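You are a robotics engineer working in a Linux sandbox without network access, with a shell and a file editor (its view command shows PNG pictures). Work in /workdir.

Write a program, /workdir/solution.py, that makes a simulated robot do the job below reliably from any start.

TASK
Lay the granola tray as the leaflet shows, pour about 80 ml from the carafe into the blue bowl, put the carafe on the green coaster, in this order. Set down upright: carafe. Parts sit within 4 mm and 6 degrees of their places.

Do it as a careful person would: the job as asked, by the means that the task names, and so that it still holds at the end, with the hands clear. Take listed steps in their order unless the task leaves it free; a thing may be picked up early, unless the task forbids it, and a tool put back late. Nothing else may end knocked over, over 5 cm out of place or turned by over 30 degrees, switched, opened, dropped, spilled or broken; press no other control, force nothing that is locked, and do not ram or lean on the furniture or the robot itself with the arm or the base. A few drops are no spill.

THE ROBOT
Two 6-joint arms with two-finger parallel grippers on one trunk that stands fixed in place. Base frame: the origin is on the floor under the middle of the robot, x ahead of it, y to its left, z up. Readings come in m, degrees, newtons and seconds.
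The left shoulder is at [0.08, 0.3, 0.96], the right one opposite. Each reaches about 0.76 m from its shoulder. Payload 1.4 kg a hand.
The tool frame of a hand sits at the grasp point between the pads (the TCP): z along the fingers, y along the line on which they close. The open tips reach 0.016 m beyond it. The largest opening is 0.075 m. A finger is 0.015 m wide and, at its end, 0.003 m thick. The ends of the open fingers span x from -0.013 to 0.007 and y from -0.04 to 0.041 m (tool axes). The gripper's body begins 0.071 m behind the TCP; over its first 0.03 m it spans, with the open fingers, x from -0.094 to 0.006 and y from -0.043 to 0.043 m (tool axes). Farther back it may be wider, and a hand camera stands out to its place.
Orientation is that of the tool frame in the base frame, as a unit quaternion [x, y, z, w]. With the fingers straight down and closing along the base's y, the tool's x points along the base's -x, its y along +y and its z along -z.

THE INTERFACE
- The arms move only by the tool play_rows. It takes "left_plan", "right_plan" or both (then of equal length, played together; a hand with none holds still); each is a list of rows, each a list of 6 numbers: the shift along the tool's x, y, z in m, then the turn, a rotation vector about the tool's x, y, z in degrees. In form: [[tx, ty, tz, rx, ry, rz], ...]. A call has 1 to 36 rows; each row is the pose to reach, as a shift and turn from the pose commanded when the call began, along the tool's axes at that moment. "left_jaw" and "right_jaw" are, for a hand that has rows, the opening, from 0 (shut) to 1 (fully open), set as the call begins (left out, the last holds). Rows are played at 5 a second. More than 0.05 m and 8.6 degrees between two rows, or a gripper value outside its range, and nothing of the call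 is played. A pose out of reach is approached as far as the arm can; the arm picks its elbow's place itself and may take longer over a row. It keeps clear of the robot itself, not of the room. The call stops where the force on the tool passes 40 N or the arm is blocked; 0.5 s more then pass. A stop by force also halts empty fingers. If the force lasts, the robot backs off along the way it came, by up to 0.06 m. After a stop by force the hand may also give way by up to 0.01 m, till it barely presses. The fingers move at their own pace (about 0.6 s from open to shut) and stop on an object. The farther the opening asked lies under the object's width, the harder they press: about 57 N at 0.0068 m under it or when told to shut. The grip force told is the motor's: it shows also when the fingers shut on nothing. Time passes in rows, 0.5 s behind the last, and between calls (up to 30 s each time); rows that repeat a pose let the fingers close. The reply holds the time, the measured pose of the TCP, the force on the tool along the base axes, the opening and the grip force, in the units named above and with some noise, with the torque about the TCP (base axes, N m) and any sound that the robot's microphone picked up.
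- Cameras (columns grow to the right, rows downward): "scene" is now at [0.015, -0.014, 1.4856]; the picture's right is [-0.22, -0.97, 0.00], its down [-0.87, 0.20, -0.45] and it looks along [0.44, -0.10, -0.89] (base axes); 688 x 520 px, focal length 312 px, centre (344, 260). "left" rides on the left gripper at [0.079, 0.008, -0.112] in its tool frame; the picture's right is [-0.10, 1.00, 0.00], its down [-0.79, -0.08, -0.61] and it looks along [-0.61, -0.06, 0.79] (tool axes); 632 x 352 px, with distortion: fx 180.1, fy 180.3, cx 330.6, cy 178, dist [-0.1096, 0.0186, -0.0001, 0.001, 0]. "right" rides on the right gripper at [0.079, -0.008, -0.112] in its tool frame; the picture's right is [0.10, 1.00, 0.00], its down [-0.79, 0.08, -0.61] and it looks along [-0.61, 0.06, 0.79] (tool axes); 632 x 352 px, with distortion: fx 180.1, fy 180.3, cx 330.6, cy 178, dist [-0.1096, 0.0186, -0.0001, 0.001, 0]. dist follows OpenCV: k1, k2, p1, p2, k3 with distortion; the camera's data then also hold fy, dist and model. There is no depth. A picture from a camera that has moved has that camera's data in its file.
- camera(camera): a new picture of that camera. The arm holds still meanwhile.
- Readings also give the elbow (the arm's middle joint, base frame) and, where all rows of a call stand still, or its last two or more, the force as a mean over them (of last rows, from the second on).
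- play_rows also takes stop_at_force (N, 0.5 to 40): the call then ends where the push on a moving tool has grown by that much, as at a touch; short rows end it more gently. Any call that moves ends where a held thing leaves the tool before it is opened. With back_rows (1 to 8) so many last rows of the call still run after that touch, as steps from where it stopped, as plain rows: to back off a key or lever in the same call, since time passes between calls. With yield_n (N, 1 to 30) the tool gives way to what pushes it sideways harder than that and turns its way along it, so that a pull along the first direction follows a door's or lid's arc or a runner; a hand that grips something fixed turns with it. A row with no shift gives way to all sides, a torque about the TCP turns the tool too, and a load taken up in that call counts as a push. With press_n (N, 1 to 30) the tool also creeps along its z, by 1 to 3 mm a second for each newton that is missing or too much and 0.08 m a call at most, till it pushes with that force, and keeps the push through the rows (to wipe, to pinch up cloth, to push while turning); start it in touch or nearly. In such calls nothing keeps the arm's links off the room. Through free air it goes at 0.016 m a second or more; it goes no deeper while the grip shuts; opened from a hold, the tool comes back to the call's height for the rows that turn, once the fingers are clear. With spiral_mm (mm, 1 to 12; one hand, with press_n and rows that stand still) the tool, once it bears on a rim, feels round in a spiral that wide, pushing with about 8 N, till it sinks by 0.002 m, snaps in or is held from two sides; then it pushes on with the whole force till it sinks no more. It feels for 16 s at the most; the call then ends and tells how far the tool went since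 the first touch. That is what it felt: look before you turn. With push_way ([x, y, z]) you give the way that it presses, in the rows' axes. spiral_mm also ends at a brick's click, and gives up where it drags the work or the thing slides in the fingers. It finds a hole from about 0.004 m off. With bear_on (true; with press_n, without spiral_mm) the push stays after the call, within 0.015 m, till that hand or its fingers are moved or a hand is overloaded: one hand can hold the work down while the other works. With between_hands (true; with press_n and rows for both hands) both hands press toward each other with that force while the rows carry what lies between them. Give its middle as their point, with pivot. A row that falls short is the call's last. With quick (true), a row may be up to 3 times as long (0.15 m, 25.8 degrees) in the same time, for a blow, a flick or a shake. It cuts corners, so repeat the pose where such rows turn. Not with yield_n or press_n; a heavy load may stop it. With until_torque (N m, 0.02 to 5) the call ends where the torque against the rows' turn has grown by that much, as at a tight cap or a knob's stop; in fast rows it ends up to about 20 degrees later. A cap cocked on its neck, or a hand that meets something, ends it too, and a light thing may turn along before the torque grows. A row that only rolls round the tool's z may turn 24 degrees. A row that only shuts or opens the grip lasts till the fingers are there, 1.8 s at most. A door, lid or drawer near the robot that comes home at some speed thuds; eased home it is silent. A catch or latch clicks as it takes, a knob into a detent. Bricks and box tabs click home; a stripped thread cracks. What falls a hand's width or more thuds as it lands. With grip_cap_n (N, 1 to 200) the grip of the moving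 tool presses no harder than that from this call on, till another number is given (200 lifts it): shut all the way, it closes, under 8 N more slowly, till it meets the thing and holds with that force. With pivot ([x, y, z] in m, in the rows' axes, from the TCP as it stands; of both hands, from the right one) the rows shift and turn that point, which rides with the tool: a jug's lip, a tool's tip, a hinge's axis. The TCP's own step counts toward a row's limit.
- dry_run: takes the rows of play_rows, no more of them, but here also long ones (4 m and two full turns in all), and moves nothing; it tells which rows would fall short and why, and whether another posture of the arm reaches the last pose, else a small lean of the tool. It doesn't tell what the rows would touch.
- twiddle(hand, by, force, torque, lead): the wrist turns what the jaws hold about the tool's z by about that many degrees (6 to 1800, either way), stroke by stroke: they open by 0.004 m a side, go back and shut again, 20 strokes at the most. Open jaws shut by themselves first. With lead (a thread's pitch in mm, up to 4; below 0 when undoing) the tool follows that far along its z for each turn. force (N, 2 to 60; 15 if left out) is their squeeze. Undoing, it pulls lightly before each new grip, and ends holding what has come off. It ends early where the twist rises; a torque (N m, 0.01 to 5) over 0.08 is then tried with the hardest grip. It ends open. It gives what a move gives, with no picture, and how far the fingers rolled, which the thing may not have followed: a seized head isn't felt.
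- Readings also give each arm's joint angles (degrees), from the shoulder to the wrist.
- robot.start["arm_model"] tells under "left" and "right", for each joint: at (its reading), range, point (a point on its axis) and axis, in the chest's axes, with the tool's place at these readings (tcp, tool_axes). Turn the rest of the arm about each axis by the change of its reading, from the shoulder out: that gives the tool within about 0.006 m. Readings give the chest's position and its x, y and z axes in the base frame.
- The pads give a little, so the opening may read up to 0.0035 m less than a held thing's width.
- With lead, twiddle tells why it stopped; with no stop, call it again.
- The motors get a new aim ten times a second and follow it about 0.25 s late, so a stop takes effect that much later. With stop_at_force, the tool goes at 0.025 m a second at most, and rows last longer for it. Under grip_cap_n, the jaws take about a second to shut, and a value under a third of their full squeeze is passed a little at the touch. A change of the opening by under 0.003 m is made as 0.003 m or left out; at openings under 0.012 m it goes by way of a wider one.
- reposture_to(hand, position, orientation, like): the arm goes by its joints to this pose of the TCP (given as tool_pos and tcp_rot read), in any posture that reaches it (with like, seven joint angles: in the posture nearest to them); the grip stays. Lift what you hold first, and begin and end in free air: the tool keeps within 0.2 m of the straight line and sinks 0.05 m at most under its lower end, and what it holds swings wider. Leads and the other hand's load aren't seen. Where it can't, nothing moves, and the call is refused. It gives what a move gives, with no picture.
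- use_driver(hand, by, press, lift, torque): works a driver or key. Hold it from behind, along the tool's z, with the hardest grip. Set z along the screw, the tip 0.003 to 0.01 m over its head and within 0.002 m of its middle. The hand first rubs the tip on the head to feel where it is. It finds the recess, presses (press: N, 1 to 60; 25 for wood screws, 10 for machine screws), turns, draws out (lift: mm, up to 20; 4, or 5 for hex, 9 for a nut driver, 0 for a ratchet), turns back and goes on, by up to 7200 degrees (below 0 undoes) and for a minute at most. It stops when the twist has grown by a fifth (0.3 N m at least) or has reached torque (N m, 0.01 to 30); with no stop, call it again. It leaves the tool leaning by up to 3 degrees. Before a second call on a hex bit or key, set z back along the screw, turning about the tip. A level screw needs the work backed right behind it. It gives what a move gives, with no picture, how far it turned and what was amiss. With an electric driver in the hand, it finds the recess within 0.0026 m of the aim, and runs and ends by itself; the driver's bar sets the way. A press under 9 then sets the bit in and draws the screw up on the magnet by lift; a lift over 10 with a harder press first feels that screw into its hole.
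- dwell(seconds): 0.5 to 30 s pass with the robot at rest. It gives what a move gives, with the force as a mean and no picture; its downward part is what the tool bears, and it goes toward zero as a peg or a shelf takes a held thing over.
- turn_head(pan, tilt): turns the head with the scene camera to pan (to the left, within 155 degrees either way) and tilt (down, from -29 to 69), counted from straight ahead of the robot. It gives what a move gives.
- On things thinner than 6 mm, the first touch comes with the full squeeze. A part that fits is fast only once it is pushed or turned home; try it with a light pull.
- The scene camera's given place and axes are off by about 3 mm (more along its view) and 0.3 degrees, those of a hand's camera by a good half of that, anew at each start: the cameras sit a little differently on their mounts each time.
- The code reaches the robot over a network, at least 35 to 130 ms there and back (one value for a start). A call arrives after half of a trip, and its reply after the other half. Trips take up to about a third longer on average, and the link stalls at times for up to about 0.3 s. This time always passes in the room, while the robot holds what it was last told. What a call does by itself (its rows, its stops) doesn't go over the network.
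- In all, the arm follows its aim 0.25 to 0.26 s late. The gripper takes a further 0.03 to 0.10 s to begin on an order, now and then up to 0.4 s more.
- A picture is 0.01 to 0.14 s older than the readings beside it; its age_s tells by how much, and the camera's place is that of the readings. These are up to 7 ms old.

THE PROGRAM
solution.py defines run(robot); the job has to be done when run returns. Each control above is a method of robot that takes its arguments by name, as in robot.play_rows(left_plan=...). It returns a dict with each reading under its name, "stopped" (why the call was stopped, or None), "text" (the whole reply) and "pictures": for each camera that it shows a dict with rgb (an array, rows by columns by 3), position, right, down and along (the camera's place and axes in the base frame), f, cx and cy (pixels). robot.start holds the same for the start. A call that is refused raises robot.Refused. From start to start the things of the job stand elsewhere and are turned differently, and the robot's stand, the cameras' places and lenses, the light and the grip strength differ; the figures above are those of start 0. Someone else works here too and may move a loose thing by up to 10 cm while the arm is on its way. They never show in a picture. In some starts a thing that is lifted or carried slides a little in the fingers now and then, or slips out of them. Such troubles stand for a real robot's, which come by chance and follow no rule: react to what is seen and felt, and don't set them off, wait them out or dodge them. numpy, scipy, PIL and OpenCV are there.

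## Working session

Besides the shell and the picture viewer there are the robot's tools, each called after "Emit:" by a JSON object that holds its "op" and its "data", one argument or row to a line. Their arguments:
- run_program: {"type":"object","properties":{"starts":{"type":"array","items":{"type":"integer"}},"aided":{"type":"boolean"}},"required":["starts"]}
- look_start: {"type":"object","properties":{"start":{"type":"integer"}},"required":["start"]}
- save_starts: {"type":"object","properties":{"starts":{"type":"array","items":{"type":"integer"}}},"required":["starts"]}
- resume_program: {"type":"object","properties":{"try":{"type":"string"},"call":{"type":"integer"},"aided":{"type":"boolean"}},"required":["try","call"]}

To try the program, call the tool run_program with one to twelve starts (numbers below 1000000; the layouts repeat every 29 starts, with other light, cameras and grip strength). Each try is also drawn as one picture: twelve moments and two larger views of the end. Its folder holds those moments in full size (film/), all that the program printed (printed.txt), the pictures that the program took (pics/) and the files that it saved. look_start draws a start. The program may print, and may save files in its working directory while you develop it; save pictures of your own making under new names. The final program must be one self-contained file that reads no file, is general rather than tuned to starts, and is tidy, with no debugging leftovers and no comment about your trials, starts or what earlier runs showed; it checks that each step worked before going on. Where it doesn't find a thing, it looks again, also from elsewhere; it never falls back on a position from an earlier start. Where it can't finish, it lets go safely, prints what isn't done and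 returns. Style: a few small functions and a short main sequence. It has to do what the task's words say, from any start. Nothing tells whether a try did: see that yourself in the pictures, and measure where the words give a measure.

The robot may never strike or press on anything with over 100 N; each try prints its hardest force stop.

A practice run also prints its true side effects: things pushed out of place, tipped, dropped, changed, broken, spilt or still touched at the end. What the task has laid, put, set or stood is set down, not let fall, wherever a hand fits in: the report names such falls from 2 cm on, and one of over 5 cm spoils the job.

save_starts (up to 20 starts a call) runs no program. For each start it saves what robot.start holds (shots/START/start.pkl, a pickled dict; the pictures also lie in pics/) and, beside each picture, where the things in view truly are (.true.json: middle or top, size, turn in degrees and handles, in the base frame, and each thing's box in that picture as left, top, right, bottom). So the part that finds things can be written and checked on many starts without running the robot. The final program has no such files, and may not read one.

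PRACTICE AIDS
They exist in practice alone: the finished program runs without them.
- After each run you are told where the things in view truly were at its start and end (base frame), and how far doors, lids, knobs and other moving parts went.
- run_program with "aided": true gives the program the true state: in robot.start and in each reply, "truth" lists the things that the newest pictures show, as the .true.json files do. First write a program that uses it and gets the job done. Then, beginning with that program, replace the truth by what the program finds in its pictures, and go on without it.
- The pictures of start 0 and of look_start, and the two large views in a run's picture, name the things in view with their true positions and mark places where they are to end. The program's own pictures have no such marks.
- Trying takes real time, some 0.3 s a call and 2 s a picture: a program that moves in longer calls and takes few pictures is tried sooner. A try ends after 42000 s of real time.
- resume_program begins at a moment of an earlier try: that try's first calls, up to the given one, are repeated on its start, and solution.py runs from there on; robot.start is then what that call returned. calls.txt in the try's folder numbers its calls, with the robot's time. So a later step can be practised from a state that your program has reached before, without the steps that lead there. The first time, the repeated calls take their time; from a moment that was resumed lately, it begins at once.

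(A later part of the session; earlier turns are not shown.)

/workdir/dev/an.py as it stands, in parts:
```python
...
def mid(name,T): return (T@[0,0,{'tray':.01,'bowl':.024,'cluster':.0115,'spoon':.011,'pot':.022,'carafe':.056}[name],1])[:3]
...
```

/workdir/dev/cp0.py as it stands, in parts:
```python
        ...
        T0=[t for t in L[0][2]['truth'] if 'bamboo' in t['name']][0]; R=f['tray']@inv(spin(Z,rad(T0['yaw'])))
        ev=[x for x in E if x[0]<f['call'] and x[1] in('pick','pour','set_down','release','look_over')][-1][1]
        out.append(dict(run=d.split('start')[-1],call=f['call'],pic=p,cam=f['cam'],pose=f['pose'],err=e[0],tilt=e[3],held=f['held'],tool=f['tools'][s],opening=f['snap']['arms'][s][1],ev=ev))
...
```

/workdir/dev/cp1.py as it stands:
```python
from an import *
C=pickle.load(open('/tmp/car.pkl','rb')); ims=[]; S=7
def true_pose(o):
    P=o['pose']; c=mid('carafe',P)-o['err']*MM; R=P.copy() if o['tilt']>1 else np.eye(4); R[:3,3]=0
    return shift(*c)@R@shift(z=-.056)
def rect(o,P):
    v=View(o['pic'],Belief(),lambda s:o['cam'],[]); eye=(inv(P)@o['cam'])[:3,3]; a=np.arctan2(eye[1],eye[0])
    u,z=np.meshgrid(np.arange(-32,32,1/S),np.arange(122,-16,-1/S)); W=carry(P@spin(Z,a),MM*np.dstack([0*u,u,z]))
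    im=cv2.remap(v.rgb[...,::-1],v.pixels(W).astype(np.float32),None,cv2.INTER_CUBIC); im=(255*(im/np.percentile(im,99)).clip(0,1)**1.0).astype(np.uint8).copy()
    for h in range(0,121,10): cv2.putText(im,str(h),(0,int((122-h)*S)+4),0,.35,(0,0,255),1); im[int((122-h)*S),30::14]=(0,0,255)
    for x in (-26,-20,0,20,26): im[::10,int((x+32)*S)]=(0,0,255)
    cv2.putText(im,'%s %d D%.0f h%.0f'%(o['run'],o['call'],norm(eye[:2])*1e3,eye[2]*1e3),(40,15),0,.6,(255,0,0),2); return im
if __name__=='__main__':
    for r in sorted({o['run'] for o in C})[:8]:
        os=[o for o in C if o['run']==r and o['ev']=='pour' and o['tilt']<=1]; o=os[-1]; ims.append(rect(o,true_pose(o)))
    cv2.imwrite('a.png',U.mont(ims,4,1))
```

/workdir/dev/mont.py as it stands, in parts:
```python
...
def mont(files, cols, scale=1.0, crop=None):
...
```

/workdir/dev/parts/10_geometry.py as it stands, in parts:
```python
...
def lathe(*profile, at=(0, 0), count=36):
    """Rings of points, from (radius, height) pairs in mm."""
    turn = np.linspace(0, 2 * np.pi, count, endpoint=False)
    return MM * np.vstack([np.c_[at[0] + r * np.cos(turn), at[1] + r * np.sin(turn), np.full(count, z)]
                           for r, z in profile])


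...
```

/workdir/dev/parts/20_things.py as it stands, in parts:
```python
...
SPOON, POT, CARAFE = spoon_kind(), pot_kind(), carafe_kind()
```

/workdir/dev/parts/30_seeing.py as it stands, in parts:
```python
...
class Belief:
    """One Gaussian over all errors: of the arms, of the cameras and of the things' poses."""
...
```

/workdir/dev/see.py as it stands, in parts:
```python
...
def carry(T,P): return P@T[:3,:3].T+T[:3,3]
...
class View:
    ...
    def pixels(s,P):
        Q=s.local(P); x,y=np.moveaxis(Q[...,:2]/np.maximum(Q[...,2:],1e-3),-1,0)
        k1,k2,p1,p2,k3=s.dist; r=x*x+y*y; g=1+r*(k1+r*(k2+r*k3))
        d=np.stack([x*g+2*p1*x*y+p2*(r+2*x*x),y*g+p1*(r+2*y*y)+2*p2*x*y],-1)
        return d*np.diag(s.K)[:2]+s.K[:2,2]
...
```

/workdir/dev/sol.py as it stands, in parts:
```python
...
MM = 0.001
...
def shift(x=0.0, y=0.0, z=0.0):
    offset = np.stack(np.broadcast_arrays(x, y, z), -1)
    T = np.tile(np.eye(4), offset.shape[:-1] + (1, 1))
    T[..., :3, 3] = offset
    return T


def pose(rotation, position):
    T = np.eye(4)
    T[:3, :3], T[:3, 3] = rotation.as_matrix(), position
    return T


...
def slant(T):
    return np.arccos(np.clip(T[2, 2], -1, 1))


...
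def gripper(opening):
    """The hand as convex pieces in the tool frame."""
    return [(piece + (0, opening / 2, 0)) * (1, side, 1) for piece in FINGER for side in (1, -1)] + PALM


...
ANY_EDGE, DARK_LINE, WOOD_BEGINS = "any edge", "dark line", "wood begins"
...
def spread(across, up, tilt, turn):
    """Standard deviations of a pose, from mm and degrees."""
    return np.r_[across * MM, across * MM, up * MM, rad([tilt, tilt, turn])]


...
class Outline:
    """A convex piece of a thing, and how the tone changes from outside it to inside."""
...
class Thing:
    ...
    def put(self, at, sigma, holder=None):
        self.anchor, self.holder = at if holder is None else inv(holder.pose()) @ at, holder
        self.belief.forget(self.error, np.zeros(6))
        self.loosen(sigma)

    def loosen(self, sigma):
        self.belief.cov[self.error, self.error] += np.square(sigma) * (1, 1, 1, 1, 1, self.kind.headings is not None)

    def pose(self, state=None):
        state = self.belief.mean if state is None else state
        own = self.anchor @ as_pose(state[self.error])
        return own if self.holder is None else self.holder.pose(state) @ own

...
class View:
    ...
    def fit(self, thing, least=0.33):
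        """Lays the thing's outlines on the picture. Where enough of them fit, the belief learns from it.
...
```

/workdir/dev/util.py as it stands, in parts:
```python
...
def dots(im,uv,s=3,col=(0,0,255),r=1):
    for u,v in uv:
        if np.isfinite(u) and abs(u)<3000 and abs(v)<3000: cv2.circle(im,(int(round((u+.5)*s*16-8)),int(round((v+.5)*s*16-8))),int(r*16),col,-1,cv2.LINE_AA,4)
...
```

View /workdir/dev/a.png

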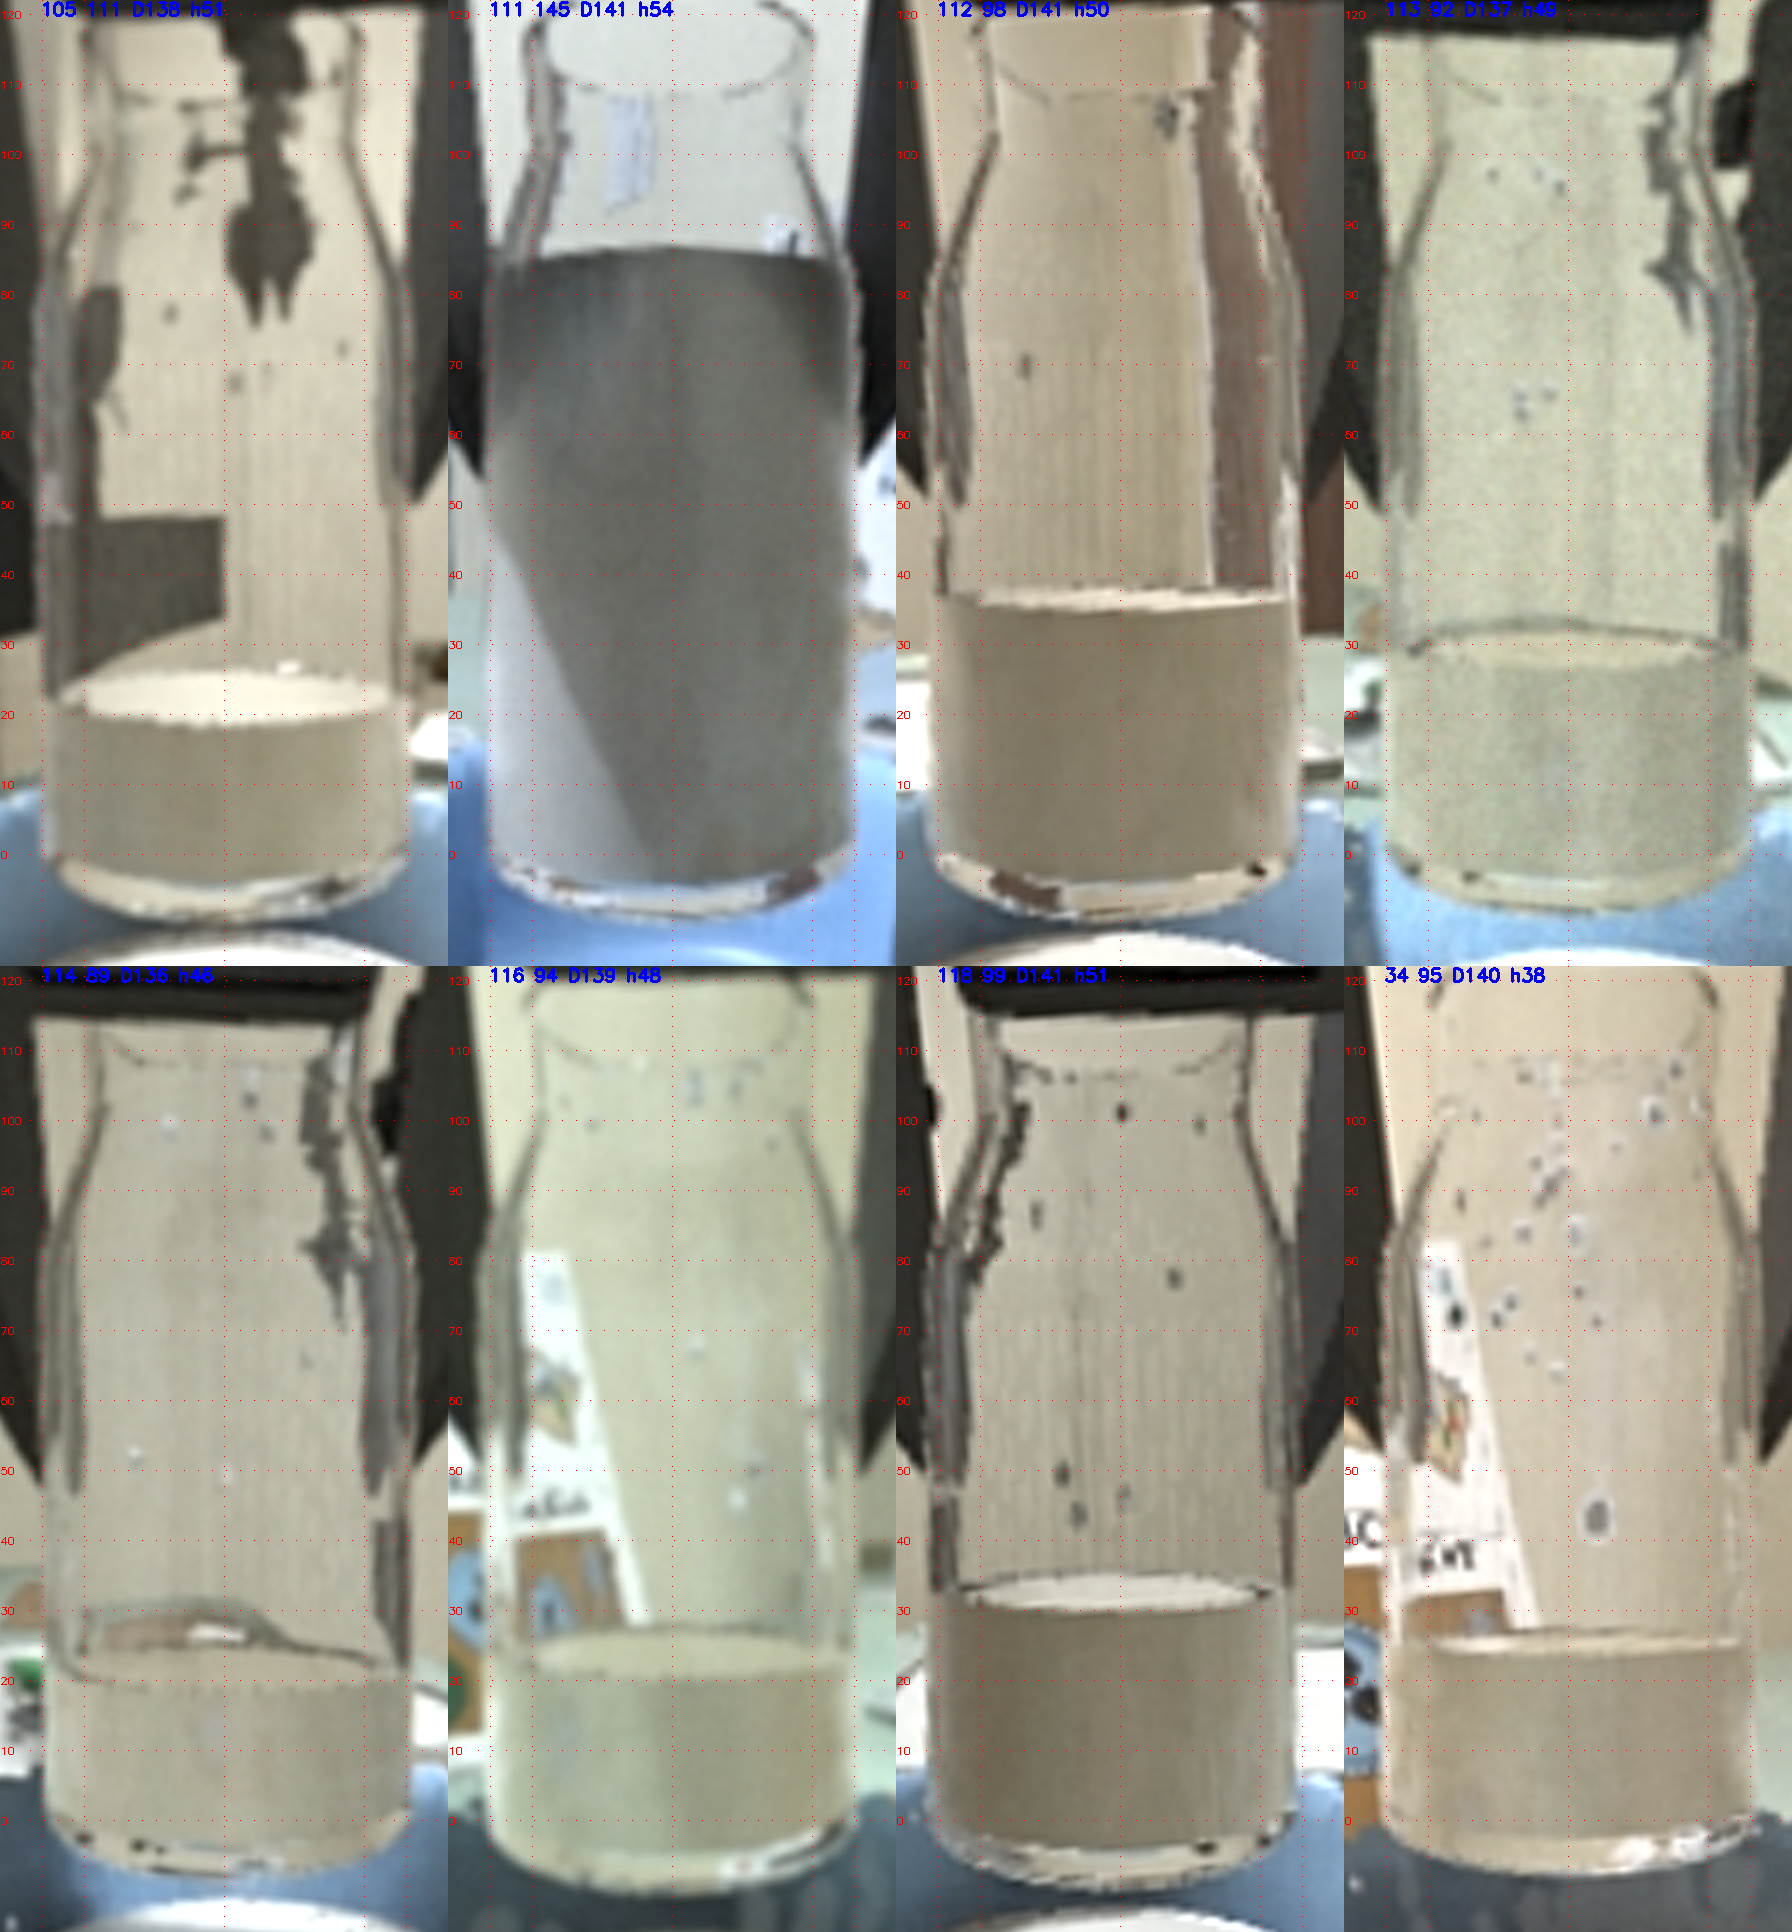

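```bash
cd /workdir/dev; cat > cp2.py <<'E'
from cp1 import *
def over(o,rings,S=5,P=None):
    P=true_pose(o) if P is None else P; v=View(o['pic'],Belief(),lambda s:o['cam'],[]); im=U.big(o['pic'],S,0.9)
    for (r,z),col in rings: U.dots(im,v.pixels(carry(P,lathe((r,z),count=24))),S,col,1)
    px=v.pixels(carry(P,CARAFE.solid)); m=(px.min(0)+px.max(0))/2; h=np.ptp(px,axis=0).max()*.56
    im=cv2.resize(cv2.rotate(cv2.getRectSubPix(im,(int(1.2*h*S),int(2*h*S)),tuple((m+.5)*S)),cv2.ROTATE_180),(450,750),interpolation=cv2.INTER_AREA)
    eye=(inv(P)@o['cam'])[:3,3]; cv2.putText(im,'%s %d D%.0f h%.0f t%d'%(o['run'],o['call'],norm(eye[:2])*1e3,eye[2]*1e3,o['tilt']),(5,20),0,.6,(0,0,255),2); return im
if __name__=='__main__':
    rings=[((19,112),(0,0,255)),((19,116),(255,0,0)),((24,0),(0,160,0)),((23,4.5),(0,200,255))]
    for r in ('112','34'):
        os=[o for o in C if o['run']==r]; print([(o['call'],o['ev'],o['held']) for o in os])
        pk=[o for o in os if o['ev']=='pick']; lo=[o for o in os if o['ev']=='look_over']
        ims+=[over(o,rings) for o in (pk[0],pk[2],lo[0],[o for o in os if o['ev']=='set_down'][-1])]
    cv2.imwrite('a.png',U.mont(ims,4,1))
E
python cp2.py
```

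```text
[(59, 'pick', False), (62, 'pick', False), (70, 'pick', False), (73, 'pick', False), (75, 'pick', True), (80, 'pour', True), (82, 'pour', True), (87, 'pour', True), (89, 'pour', True), (91, 'pour', True), (96, 'pour', True), (98, 'pour', True), (100, 'set_down', True), (102, 'set_down', True), (107, 'set_down', True), (110, 'set_down', True), (116, 'look_over', False), (118, 'look_over', False)]
[(60, 'pick', False), (65, 'pick', False), (69, 'pick', False), (71, 'pick', False), (73, 'pick', True), (77, 'pour', True), (79, 'pour', True), (84, 'pour', True), (86, 'pour', True), (88, 'pour', True), (93, 'pour', True), (95, 'pour', True), (98, 'set_down', True), (100, 'set_down', True), (103, 'set_down', True), (106, 'set_down', True), (112, 'look_over', False), (114, 'look_over', False)]
```

View /workdir/dev/a.png

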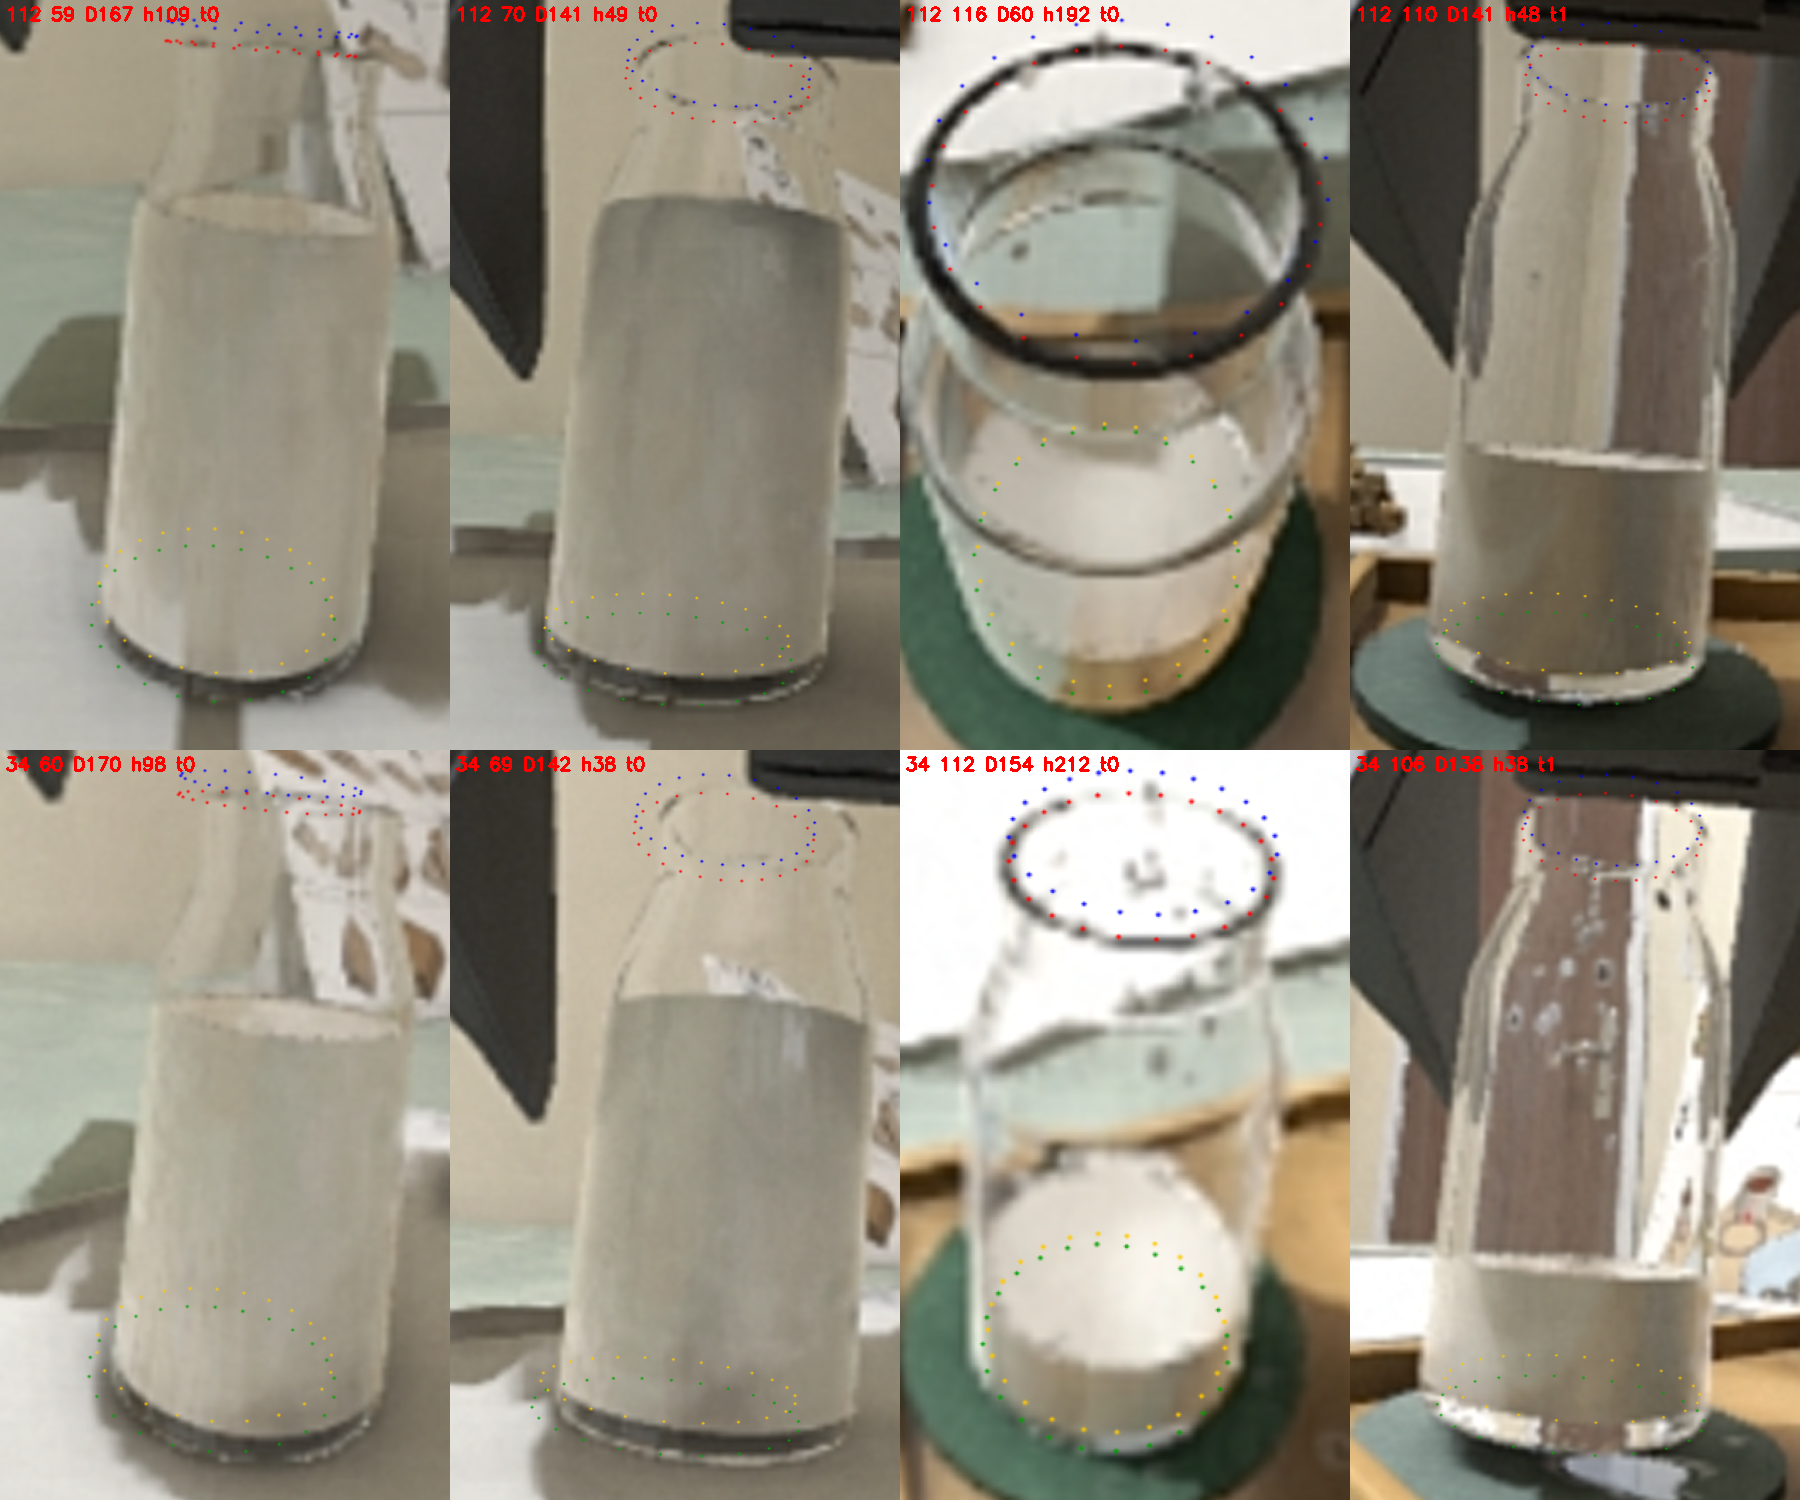

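```bash
cd /workdir/dev; cat > cp3.py <<'E'
"""re-runs the carafe's fits of each logged try with other outlines; the camera stays as logged"""
from cp1 import *
import sol
VIEWS={}
def view(o,B):
    k=o['run'],o['call']
    if k not in VIEWS: VIEWS[k]=View(o['pic'],B,lambda s:o['cam'],np.zeros(0,int),[carry(o['tool'],q) for q in gripper(o['opening'])[:5]])
    v=VIEWS[k]; v.belief=B; return v
def track(os,start,play=(1.1,.4,.5,0),rng=None):
    """os: the held fits of one hold"""
    B=Belief(); th=Thing(B,CARAFE); out=[]; cam=None
    for o in os:
        if cam is None: th.put(start,spread(2,2,1.5,0))
        else: th.anchor=o['cam']@inv(cam)@th.anchor; th.loosen(spread(*play))
        cam=o['cam']; v=view(o,B); ok=v.fit(th); P=th.pose(); e=(mid('carafe',P)-mid('carafe',true_pose(o)))*1e3
        d=(P-cam)[:3,3]; d-=P[:3,2]*(d@P[:3,2]); d/=norm(d); side=np.cross(P[:3,2],d)
        out.append(dict(o=o,P=P,ok=ok,rad=e@d,ax=e@P[:3,2],lat=e@side,tilt=deg(slant(P))-o['tilt'],inhand=inv(cam)@P))
    return out
def holds_():
    H=[]
    for o in C:
        if not o['held']: 
            if H and H[-1]: H.append([])
            continue
        if not H: H.append([])
        if H[-1] and H[-1][-1]['call']==o['call']: continue
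        H[-1].append(o)
    return [h for h in H if len(h)>3]
def test(name,outlines,play=(1.1,.4,.5,0),verbose=False,offs=(-2.5,0,2.5)):
    CARAFE.outlines=outlines; R=[]; jumps=[]; tj=[]
    for h in holds_():
        for dz in offs:
            r=track(h,shift(z=dz*MM)@true_pose(h[0]),play); R+=r[1:]
            g=[x for x in r if x['o']['ev']=='pour' and x['o']['tilt']<6]
            if len(g)>1: jumps+=[1e3*(inv(g[0]['inhand'])@x['inhand'])[2,3] for x in g[1:]]
            if verbose and dz==offs[0]: print(h[0]['run'],' '.join('%.0f/%.1f%s'%(x['rad'],x['ax'],'' if x['ok'] else '!') for x in r))
    st=lambda k,R=R:'%s %.1f+-%.1f'%(k,np.mean([x[k] for x in R]),np.std([x[k] for x in R]))
    print(name,st('rad'),st('ax'),st('lat'),st('tilt',[x for x in R if x['o']['tilt']>6]),'set-down',st('rad',[x for x in R if x['o']['ev']=='set_down']),'fails',sum(not x['ok'] for x in R),'axial change between gauges %.2f+-%.2f max %.1f'%(np.mean(jumps),np.std(jumps),np.abs(jumps).max()))
OLD=CARAFE.outlines
def model(r=25.8,foot=((23.5,.5),(25.5,2.5)),milk=(24,4.8),step=ANY_EDGE,lip=(18.7,111.3),rough=.6,top=74,lr=.2):
    return [Outline(lathe(lip),DARK_LINE,lr*MM),Outline(lathe(*foot,(r,8),(r,top+2)),ANY_EDGE,rough*MM,top=top*MM),Outline(lathe(milk,(milk[0],20)),step,top=(milk[1]+.7)*MM)]
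if __name__=='__main__':
    test('old',OLD,verbose=True); test('new',model(),verbose=True); test('dark',model(step=(.3,0,0)))
E
time python cp3.py
```

```text
105 -0/-2.9 2/-3.2 2/-5.0 3/-5.8 3/-4.5 4/-2.2 3/-6.3 2/-4.3 2/-4.4 2/-5.0 2/-4.8 1/-4.7
111 -0/-4.2 4/-3.7 2/-5.2 2/-5.3 1/-5.6
111 0/-3.3 2/0.0 1/-1.1 2/-0.7 3/-1.7 4/0.3 2/-1.3 3/-1.6 2/-3.4 3/-2.0 1/-3.3 0/-4.1
112 1/-2.2 2/-4.1 4/-3.0 3/-5.1 2/-5.0 4/-2.9 3/-5.4 3/-4.4 4/-3.4 2/-5.2 3/-5.0 3/-4.8
113 2/-1.4 2/-3.8 3/-3.3 1/-3.9 3/-4.6 4/-3.7 2/-4.4 3/-4.0 3/-5.1 3/-4.7 2/-5.0 3/-5.0
114 4/-1.3 6/-5.2 3/-4.9 3/-4.6 4/-5.2 3/-4.1 4/-4.9 4/-4.6 4/-4.9 4/-5.6 3/-5.5 3/-5.6
116 0/-2.5 -2/-1.9 4/-4.2 -1/-3.3 1/-3.7 5/-2.5 1/-4.0 2/-5.0 2/-3.7 1/-5.1 2/-4.9 1/-5.0
118 1/-2.8 4/-4.1 4/-3.3 4/-4.1 3/-3.9 4/-2.6 5/-4.5 4/-5.0 5/-3.8 3/-5.5 2/-4.9 2/-5.6
118 1/-4.2 2/-4.0 1/-4.9 2/-4.3 2/-4.6
34 -0/-4.0 4/-0.8 5/-3.9 0/-4.4 5/-4.4 6/-3.4 3/-4.0 4/-5.2 6/-6.4 5/-6.0 6/-6.2 6/-5.8
37 1/-3.1 2/-2.5 2/-3.3 -1/-4.6 2/-3.8 5/-1.9 2/-4.4 1/-5.1 0/-5.2 0/-5.0 2/-5.1 2/-4.8
39 -0/-3.6 -0/-1.0 1/-5.8 1/-4.5 0/-5.2 2/-4.7 1/-4.2 1/-3.1 3/-5.9 2/-5.7 2/-4.8 1/-4.4
40 0/-2.5! 1/-0.0 -2/-2.0 -1/-1.8! -3/-2.3 -3/-2.6 -3/-2.6 -3/-3.1 -2/-2.3 -3/-3.1 -2/-3.9 -0/-4.3
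40 1/-3.3 1/-3.7 3/-5.0 2/-4.2 2/-5.1
41 1/-4.0 1/-3.1 2/-3.7 2/-4.6 2/-4.5 5/-2.3 3/-4.7 3/-6.0 2/-2.8 3/-5.7 3/-4.9 3/-5.2
old rad 1.3+-2.5 ax -3.0+-2.3 lat 1.0+-2.4 tilt 0.4+-0.9 set-down rad 1.4+-2.5 fails 19 axial change between gauges -0.79+-0.64 max 3.0
105 0/-0.1 1/0.3 0/-1.5 1/-2.0 1/-0.6 2/1.7 1/-2.2 1/-0.1 0/-0.2 1/-0.8 -0/-0.5 -1/-0.4
111 1/-0.9 4/0.1 0/-1.1 -0/-1.0 -0/-1.1
111 -0/-3.5 1/0.1 -1/-0.7 0/-0.0 1/-1.0 1/1.2 -1/-0.3 0/-0.5 -0/-2.0 1/-0.5 -1/-1.5 -0/-1.3
112 -1/-2.1 -0/-3.7 0/-2.5 -0/-4.4 -2/-4.1 0/-1.7 -1/-4.2 -2/-3.2 -1/-2.1 -2/-3.7 -2/-3.4 -2/-3.2
113 1/-1.2 0/-3.5 0/-3.0 -1/-3.3 0/-4.0 1/-3.1 -1/-3.8 -0/-3.4 0/-4.4 0/-3.8 -1/-4.0 0/-4.1
114 2/-1.0 4/-4.8 -1/-4.3 -1/-4.0 1/-4.4 -1/-3.2 1/-3.8 0/-3.5 -0/-3.8 -1/-4.6 -2/-4.2 -2/-4.3
116 -1/-2.6 -3/-1.7 2/-4.2 -2/-3.2 -0/-3.6 3/-2.2 -2/-3.6 -2/-4.5 -0/-2.9 -2/-4.0 -2/-3.8 -3/-3.8
118 -0/-2.5 1/-3.3 -0/-2.3 -1/-3.0 -2/-2.8 -1/-1.6 -0/-3.3 -1/-3.7 1/-2.3 -2/-3.9 -2/-3.3 -2/-4.0
118 2/-0.8 2/-0.1 1/-0.9 2/-0.3 0/-0.6
34 0/-2.5! 2/1.0! 6/-1.0 0/-1.2! 4/-1.0 6/-0.1 4/-0.9 4/-1.7 6/-2.6 5/-2.0 5/-2.2 5/-1.8
37 -0/-2.7 -1/-1.9 -2/-2.5 -5/-3.7 -2/-2.8 -0/-0.9 -2/-3.2 -4/-3.7 -4/-3.7 -4/-3.6 -3/-3.7 -3/-3.5
39 0/-2.5! -0/0.5! 2/-3.2 3/-1.9 2/-2.6 4/-2.3 1/-1.0 1/0.4 3/-1.9 1/-1.6 1/-0.7 -1/-0.1
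40 0/-2.5! 2/1.4 -1/-0.8 1/-0.4 -0/-0.5 1/-1.2 1/-1.1 1/-1.3 2/0.0 0/-0.5 -0/-0.9 -0/-0.8
40 -1/-2.8 -2/-2.9 -0/-4.1 -2/-3.1 -3/-3.9
41 -1/-3.6 -3/-2.4 -3/-2.8 -3/-3.4 -2/-3.3 -0/-1.1 -2/-3.3 -2/-4.5 -3/-1.1 -2/-4.0 -3/-3.1 -3/-3.2
new rad -0.7+-1.8 ax -0.5+-2.0 lat 0.9+-2.0 tilt 0.6+-0.7 set-down rad -0.8+-1.7 fails 6 axial change between gauges 0.08+-0.44 max 1.5
dark rad -0.7+-1.9 ax -0.4+-2.1 lat 1.4+-2.9 tilt 0.5+-0.7 set-down rad -1.0+-2.0 fails 27 axial change between gauges 0.05+-0.62 max 2.3
real	0m26.122s
user	0m25.289s
sys	0m0.980s
```

```bash
cd /workdir/dev; cat > t2.py <<'E'
from cp3 import *
o=(-1.2,0,1.2)
test('old',OLD,offs=o); test('new',model(),offs=o,verbose=True)
for h in holds_():
    r=track(h,true_pose(h[0])); print(h[0]['run'],'lat',' '.join('%.0f'%x['lat'] for x in r),'| logged',' '.join('%.0f'%(x['o']['err']@np.cross(x['P'][:3,2],(x['P']-x['o']['cam'])[:3,3])/.14) for x in r))
E
python t2.py
```

```text
old rad 1.2+-2.5 ax -3.1+-2.0 lat 0.9+-2.4 tilt 0.4+-0.8 set-down rad 1.3+-2.5 fails 22 axial change between gauges -0.73+-0.48 max 2.2
105 -0/0.1 1/0.5 -0/-1.4 1/-1.9 1/-0.5 2/1.8 1/-2.2 0/-0.1 -0/-0.2 1/-0.8 -0/-0.5 -1/-0.4
111 1/-0.6 3/0.3 -0/-0.9 -1/-0.8 -1/-0.9
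111 1/0.2 2/3.9 -0/2.9 0/3.6 1/2.7 1/4.9 -1/3.4 0/3.0 -1/1.3 -0/2.6 -1/1.5 -0/2.0
112 -1/-1.8 -1/-3.5 0/-2.4 -1/-4.2 -3/-3.9 -0/-1.5 -1/-4.0 -2/-3.0 -1/-1.9 -3/-3.5 -3/-3.3 -3/-3.1
113 0/-0.9 -0/-3.4 0/-2.8 -1/-3.2 -0/-4.0 1/-3.0 -1/-3.7 -0/-3.4 -0/-4.3 0/-3.7 -1/-3.9 0/-4.1
114 1/-0.5 3/-4.4 -2/-4.0 -1/-3.6 -0/-4.1 -2/-2.8 -0/-3.5 -1/-3.2 -1/-3.5 -1/-4.3 -2/-4.0 -2/-4.1
116 -1/-2.3 -3/-1.5 2/-4.1 -3/-3.1 -1/-3.5 3/-2.1 -2/-3.4 -2/-4.4 -1/-2.8 -2/-3.9 -2/-3.7 -4/-3.8
118 -1/-2.2 1/-3.2 -1/-2.1 -1/-2.8 -2/-2.7 -1/-1.5 -0/-3.3 -1/-3.7 1/-2.3 -2/-3.9 -2/-3.3 -2/-4.0
118 1/-0.7 2/-0.0 1/-0.9 1/-0.3 0/-0.6
34 0/-1.2! 2/2.3! 4/-0.3 -3/-0.2 1/-0.1 4/0.7 0/0.2 1/-0.9 3/-1.8 1/-1.1 1/-1.4 2/-1.1
37 -1/-2.4 -1/-1.6 -2/-2.4 -5/-3.7 -2/-2.8 0/-0.9 -2/-3.2 -4/-3.7 -4/-3.7 -4/-3.6 -3/-3.7 -3/-3.5
39 0/-1.2! 1/2.0 2/-2.9 2/-1.5 0/-1.8 0/-1.0 -1/-0.2 -1/1.1 1/-1.3 0/-1.2 0/-0.3 -1/0.2
40 0/-1.2! 1/1.9 -2/-0.2 -1/0.1 -1/-0.0 -1/-0.5 -1/-0.4 -2/-0.5 0/0.6 -1/0.0 -1/-0.5 -1/-0.5
40 -1/-2.6 -2/-2.7 -1/-3.9 -2/-2.9 -3/-3.7
41 -0/-0.1 -1/1.3 -3/0.8 -2/0.3 -1/0.5 0/2.7 -2/0.5 -2/-0.7 -2/2.7 -2/-0.1 -3/0.7 -2/0.4
new rad -0.7+-1.5 ax -0.5+-2.1 lat 0.9+-1.9 tilt 0.7+-0.5 set-down rad -0.8+-1.4 fails 2 axial change between gauges 0.06+-0.34 max 1.2
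105 lat 0 -0 -0 -2 -0 0 -1 0 1 0 -1 -1 | logged -0 0 -0 -2 0 1 -1 0 1 0 -1 -0
111 lat 0 3 1 1 1 | logged -0 3 2 1 1
111 lat -1 1 -0 0 0 0 -0 0 2 0 0 1 | logged -1 0 -1 0 -0 0 -0 1 1 -0 0 1
112 lat -3 3 1 0 1 1 0 1 2 1 -0 0 | logged -3 3 2 0 1 1 -0 1 2 1 -1 -0
113 lat 2 -1 1 -1 -0 -0 -0 0 -1 -1 -0 -1 | logged 2 -1 0 -1 -0 -0 -0 0 -0 -1 -0 -1
114 lat 1 -0 1 1 1 1 0 -0 -0 -1 -0 0 | logged 1 -0 0 0 0 1 0 -0 -0 -1 -0 0
116 lat -4 -1 -2 0 1 -1 1 1 1 1 1 0 | logged -5 -1 -2 -0 1 -2 1 0 1 0 0 -0
118 lat -5 4 -0 1 1 1 1 1 -0 1 -0 0 | logged -5 4 0 1 1 1 1 1 -0 0 -0 -0
118 lat -1 -0 0 -1 -1 | logged -0 -0 0 -1 -1
34 lat 0 3 5 7 3 4 5 4 6 5 5 4 | logged -7 -4 -1 1 -1 -1 0 -0 1 1 1 1
37 lat -2 2 -1 -2 2 2 1 -0 2 -1 1 0 | logged -1 3 -0 -2 2 2 1 -0 2 -1 0 -0
39 lat 0 4 4 3 -0 1 -0 1 0 0 1 0 | logged -7 -2 0 -0 -0 1 -0 0 -0 0 1 -0
40 lat 0 8 7 6 4 2 1 1 0 -1 -1 -1 | logged -10 1 1 2 1 1 1 2 0 -1 -1 -1
40 lat 1 2 1 1 1 | logged 1 2 0 1 1
41 lat 3 1 -0 0 0 0 -0 -0 2 0 0 1 | logged 4 2 -1 0 0 0 -1 -0 2 0 0 1
```

```bash
cd /workdir; ls; ls dev dev/parts; wc -l dev/parts/*.py; cat dev/build.sh
```

```text
dev
pics
runs
shots
solution.py
start0
dev:
__pycache__
a.png
an.py
b.png
ba.pkl
ba.py
base.py
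bp.pkl
bp.py
bp2.py
bp3.py
bp4.py
build.sh
c.png
ca1.py
ca2.py
cal1.py
cal2.py
cal3.py
cl.py
cl2.py
cl3.py
cl4.py
cl5.py
cm.py
cm2.py
cp0.py
cp1.py
cp2.py
cp3.py
ctl.py
d26.py
d28.py
d29.py
d30.py
d31.py
d32.py
e1.py
e2.py
e3.py
e4.py
e5.py
e6.py
e7.py
e8.py
ed.py
ev1.py
ev2.py
ev3.py
exp.py
final.py
foot.py
fric.py
fric2.py
full.txt
gr.py
head.txt
inj.txt
k4.py
k5.py
k6.py
kfit.py
kfit2.py
kfit3.py
kfit4.py
kin.py
lagstat.py
last2.py
lay.py
lead.py
leaf.py
leaflet_top.png
lf.py
lf2.py
lf3.py
lf4.py
lf5.py
lo.py
lo2.py
lo3.py
lu.py
lu2.py
lu3.py
lu4.py
lv.py
lv2.py
mont.py
moved.py
parts
parts_c10
parts_c5
parts_c6
parts_c7
parts_c8
parts_c9
path.py
pb.py
plan0.py
plan1.py
plan2.py
pm.py
pnp.py
pt.py
pv.py
pz.py
rec.py
reg.py
rel.py
rf.py
rl.py
score.py
see.py
sh.py
shapes.py
short.txt
sk.py
slides.py
sol.py
sp1.py
spy.py
sv.py
t1.py
t2.py
tab.py
tb.py
tl.py
us.py
util.py
v1.py
v2.py

dev/parts:
10_geometry.py
20_things.py
30_seeing.py
35_search.py
40_arm.py
50_plan.py
60_table.py
70_handle.py
80_pour.py
90_main.py
  158 dev/parts/10_geometry.py
  150 dev/parts/20_things.py
  244 dev/parts/30_seeing.py
   38 dev/parts/35_search.py
  161 dev/parts/40_arm.py
  124 dev/parts/50_plan.py
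  175 dev/parts/60_table.py
  176 dev/parts/70_handle.py
   92 dev/parts/80_pour.py
   55 dev/parts/90_main.py
 1373 total
#!/bin/bash
cd /workdir/dev; cat parts/*.py > final.py
sed 's/^        if good.sum() < max(9/        View.debug = dict(rows=rows, good=good, doubt=doubt)\n&/; s/^        extra = tilt - np.interp.*/&\n        print("levels", table.first_level, level, deg(tilt))/' final.py > sol.py
```

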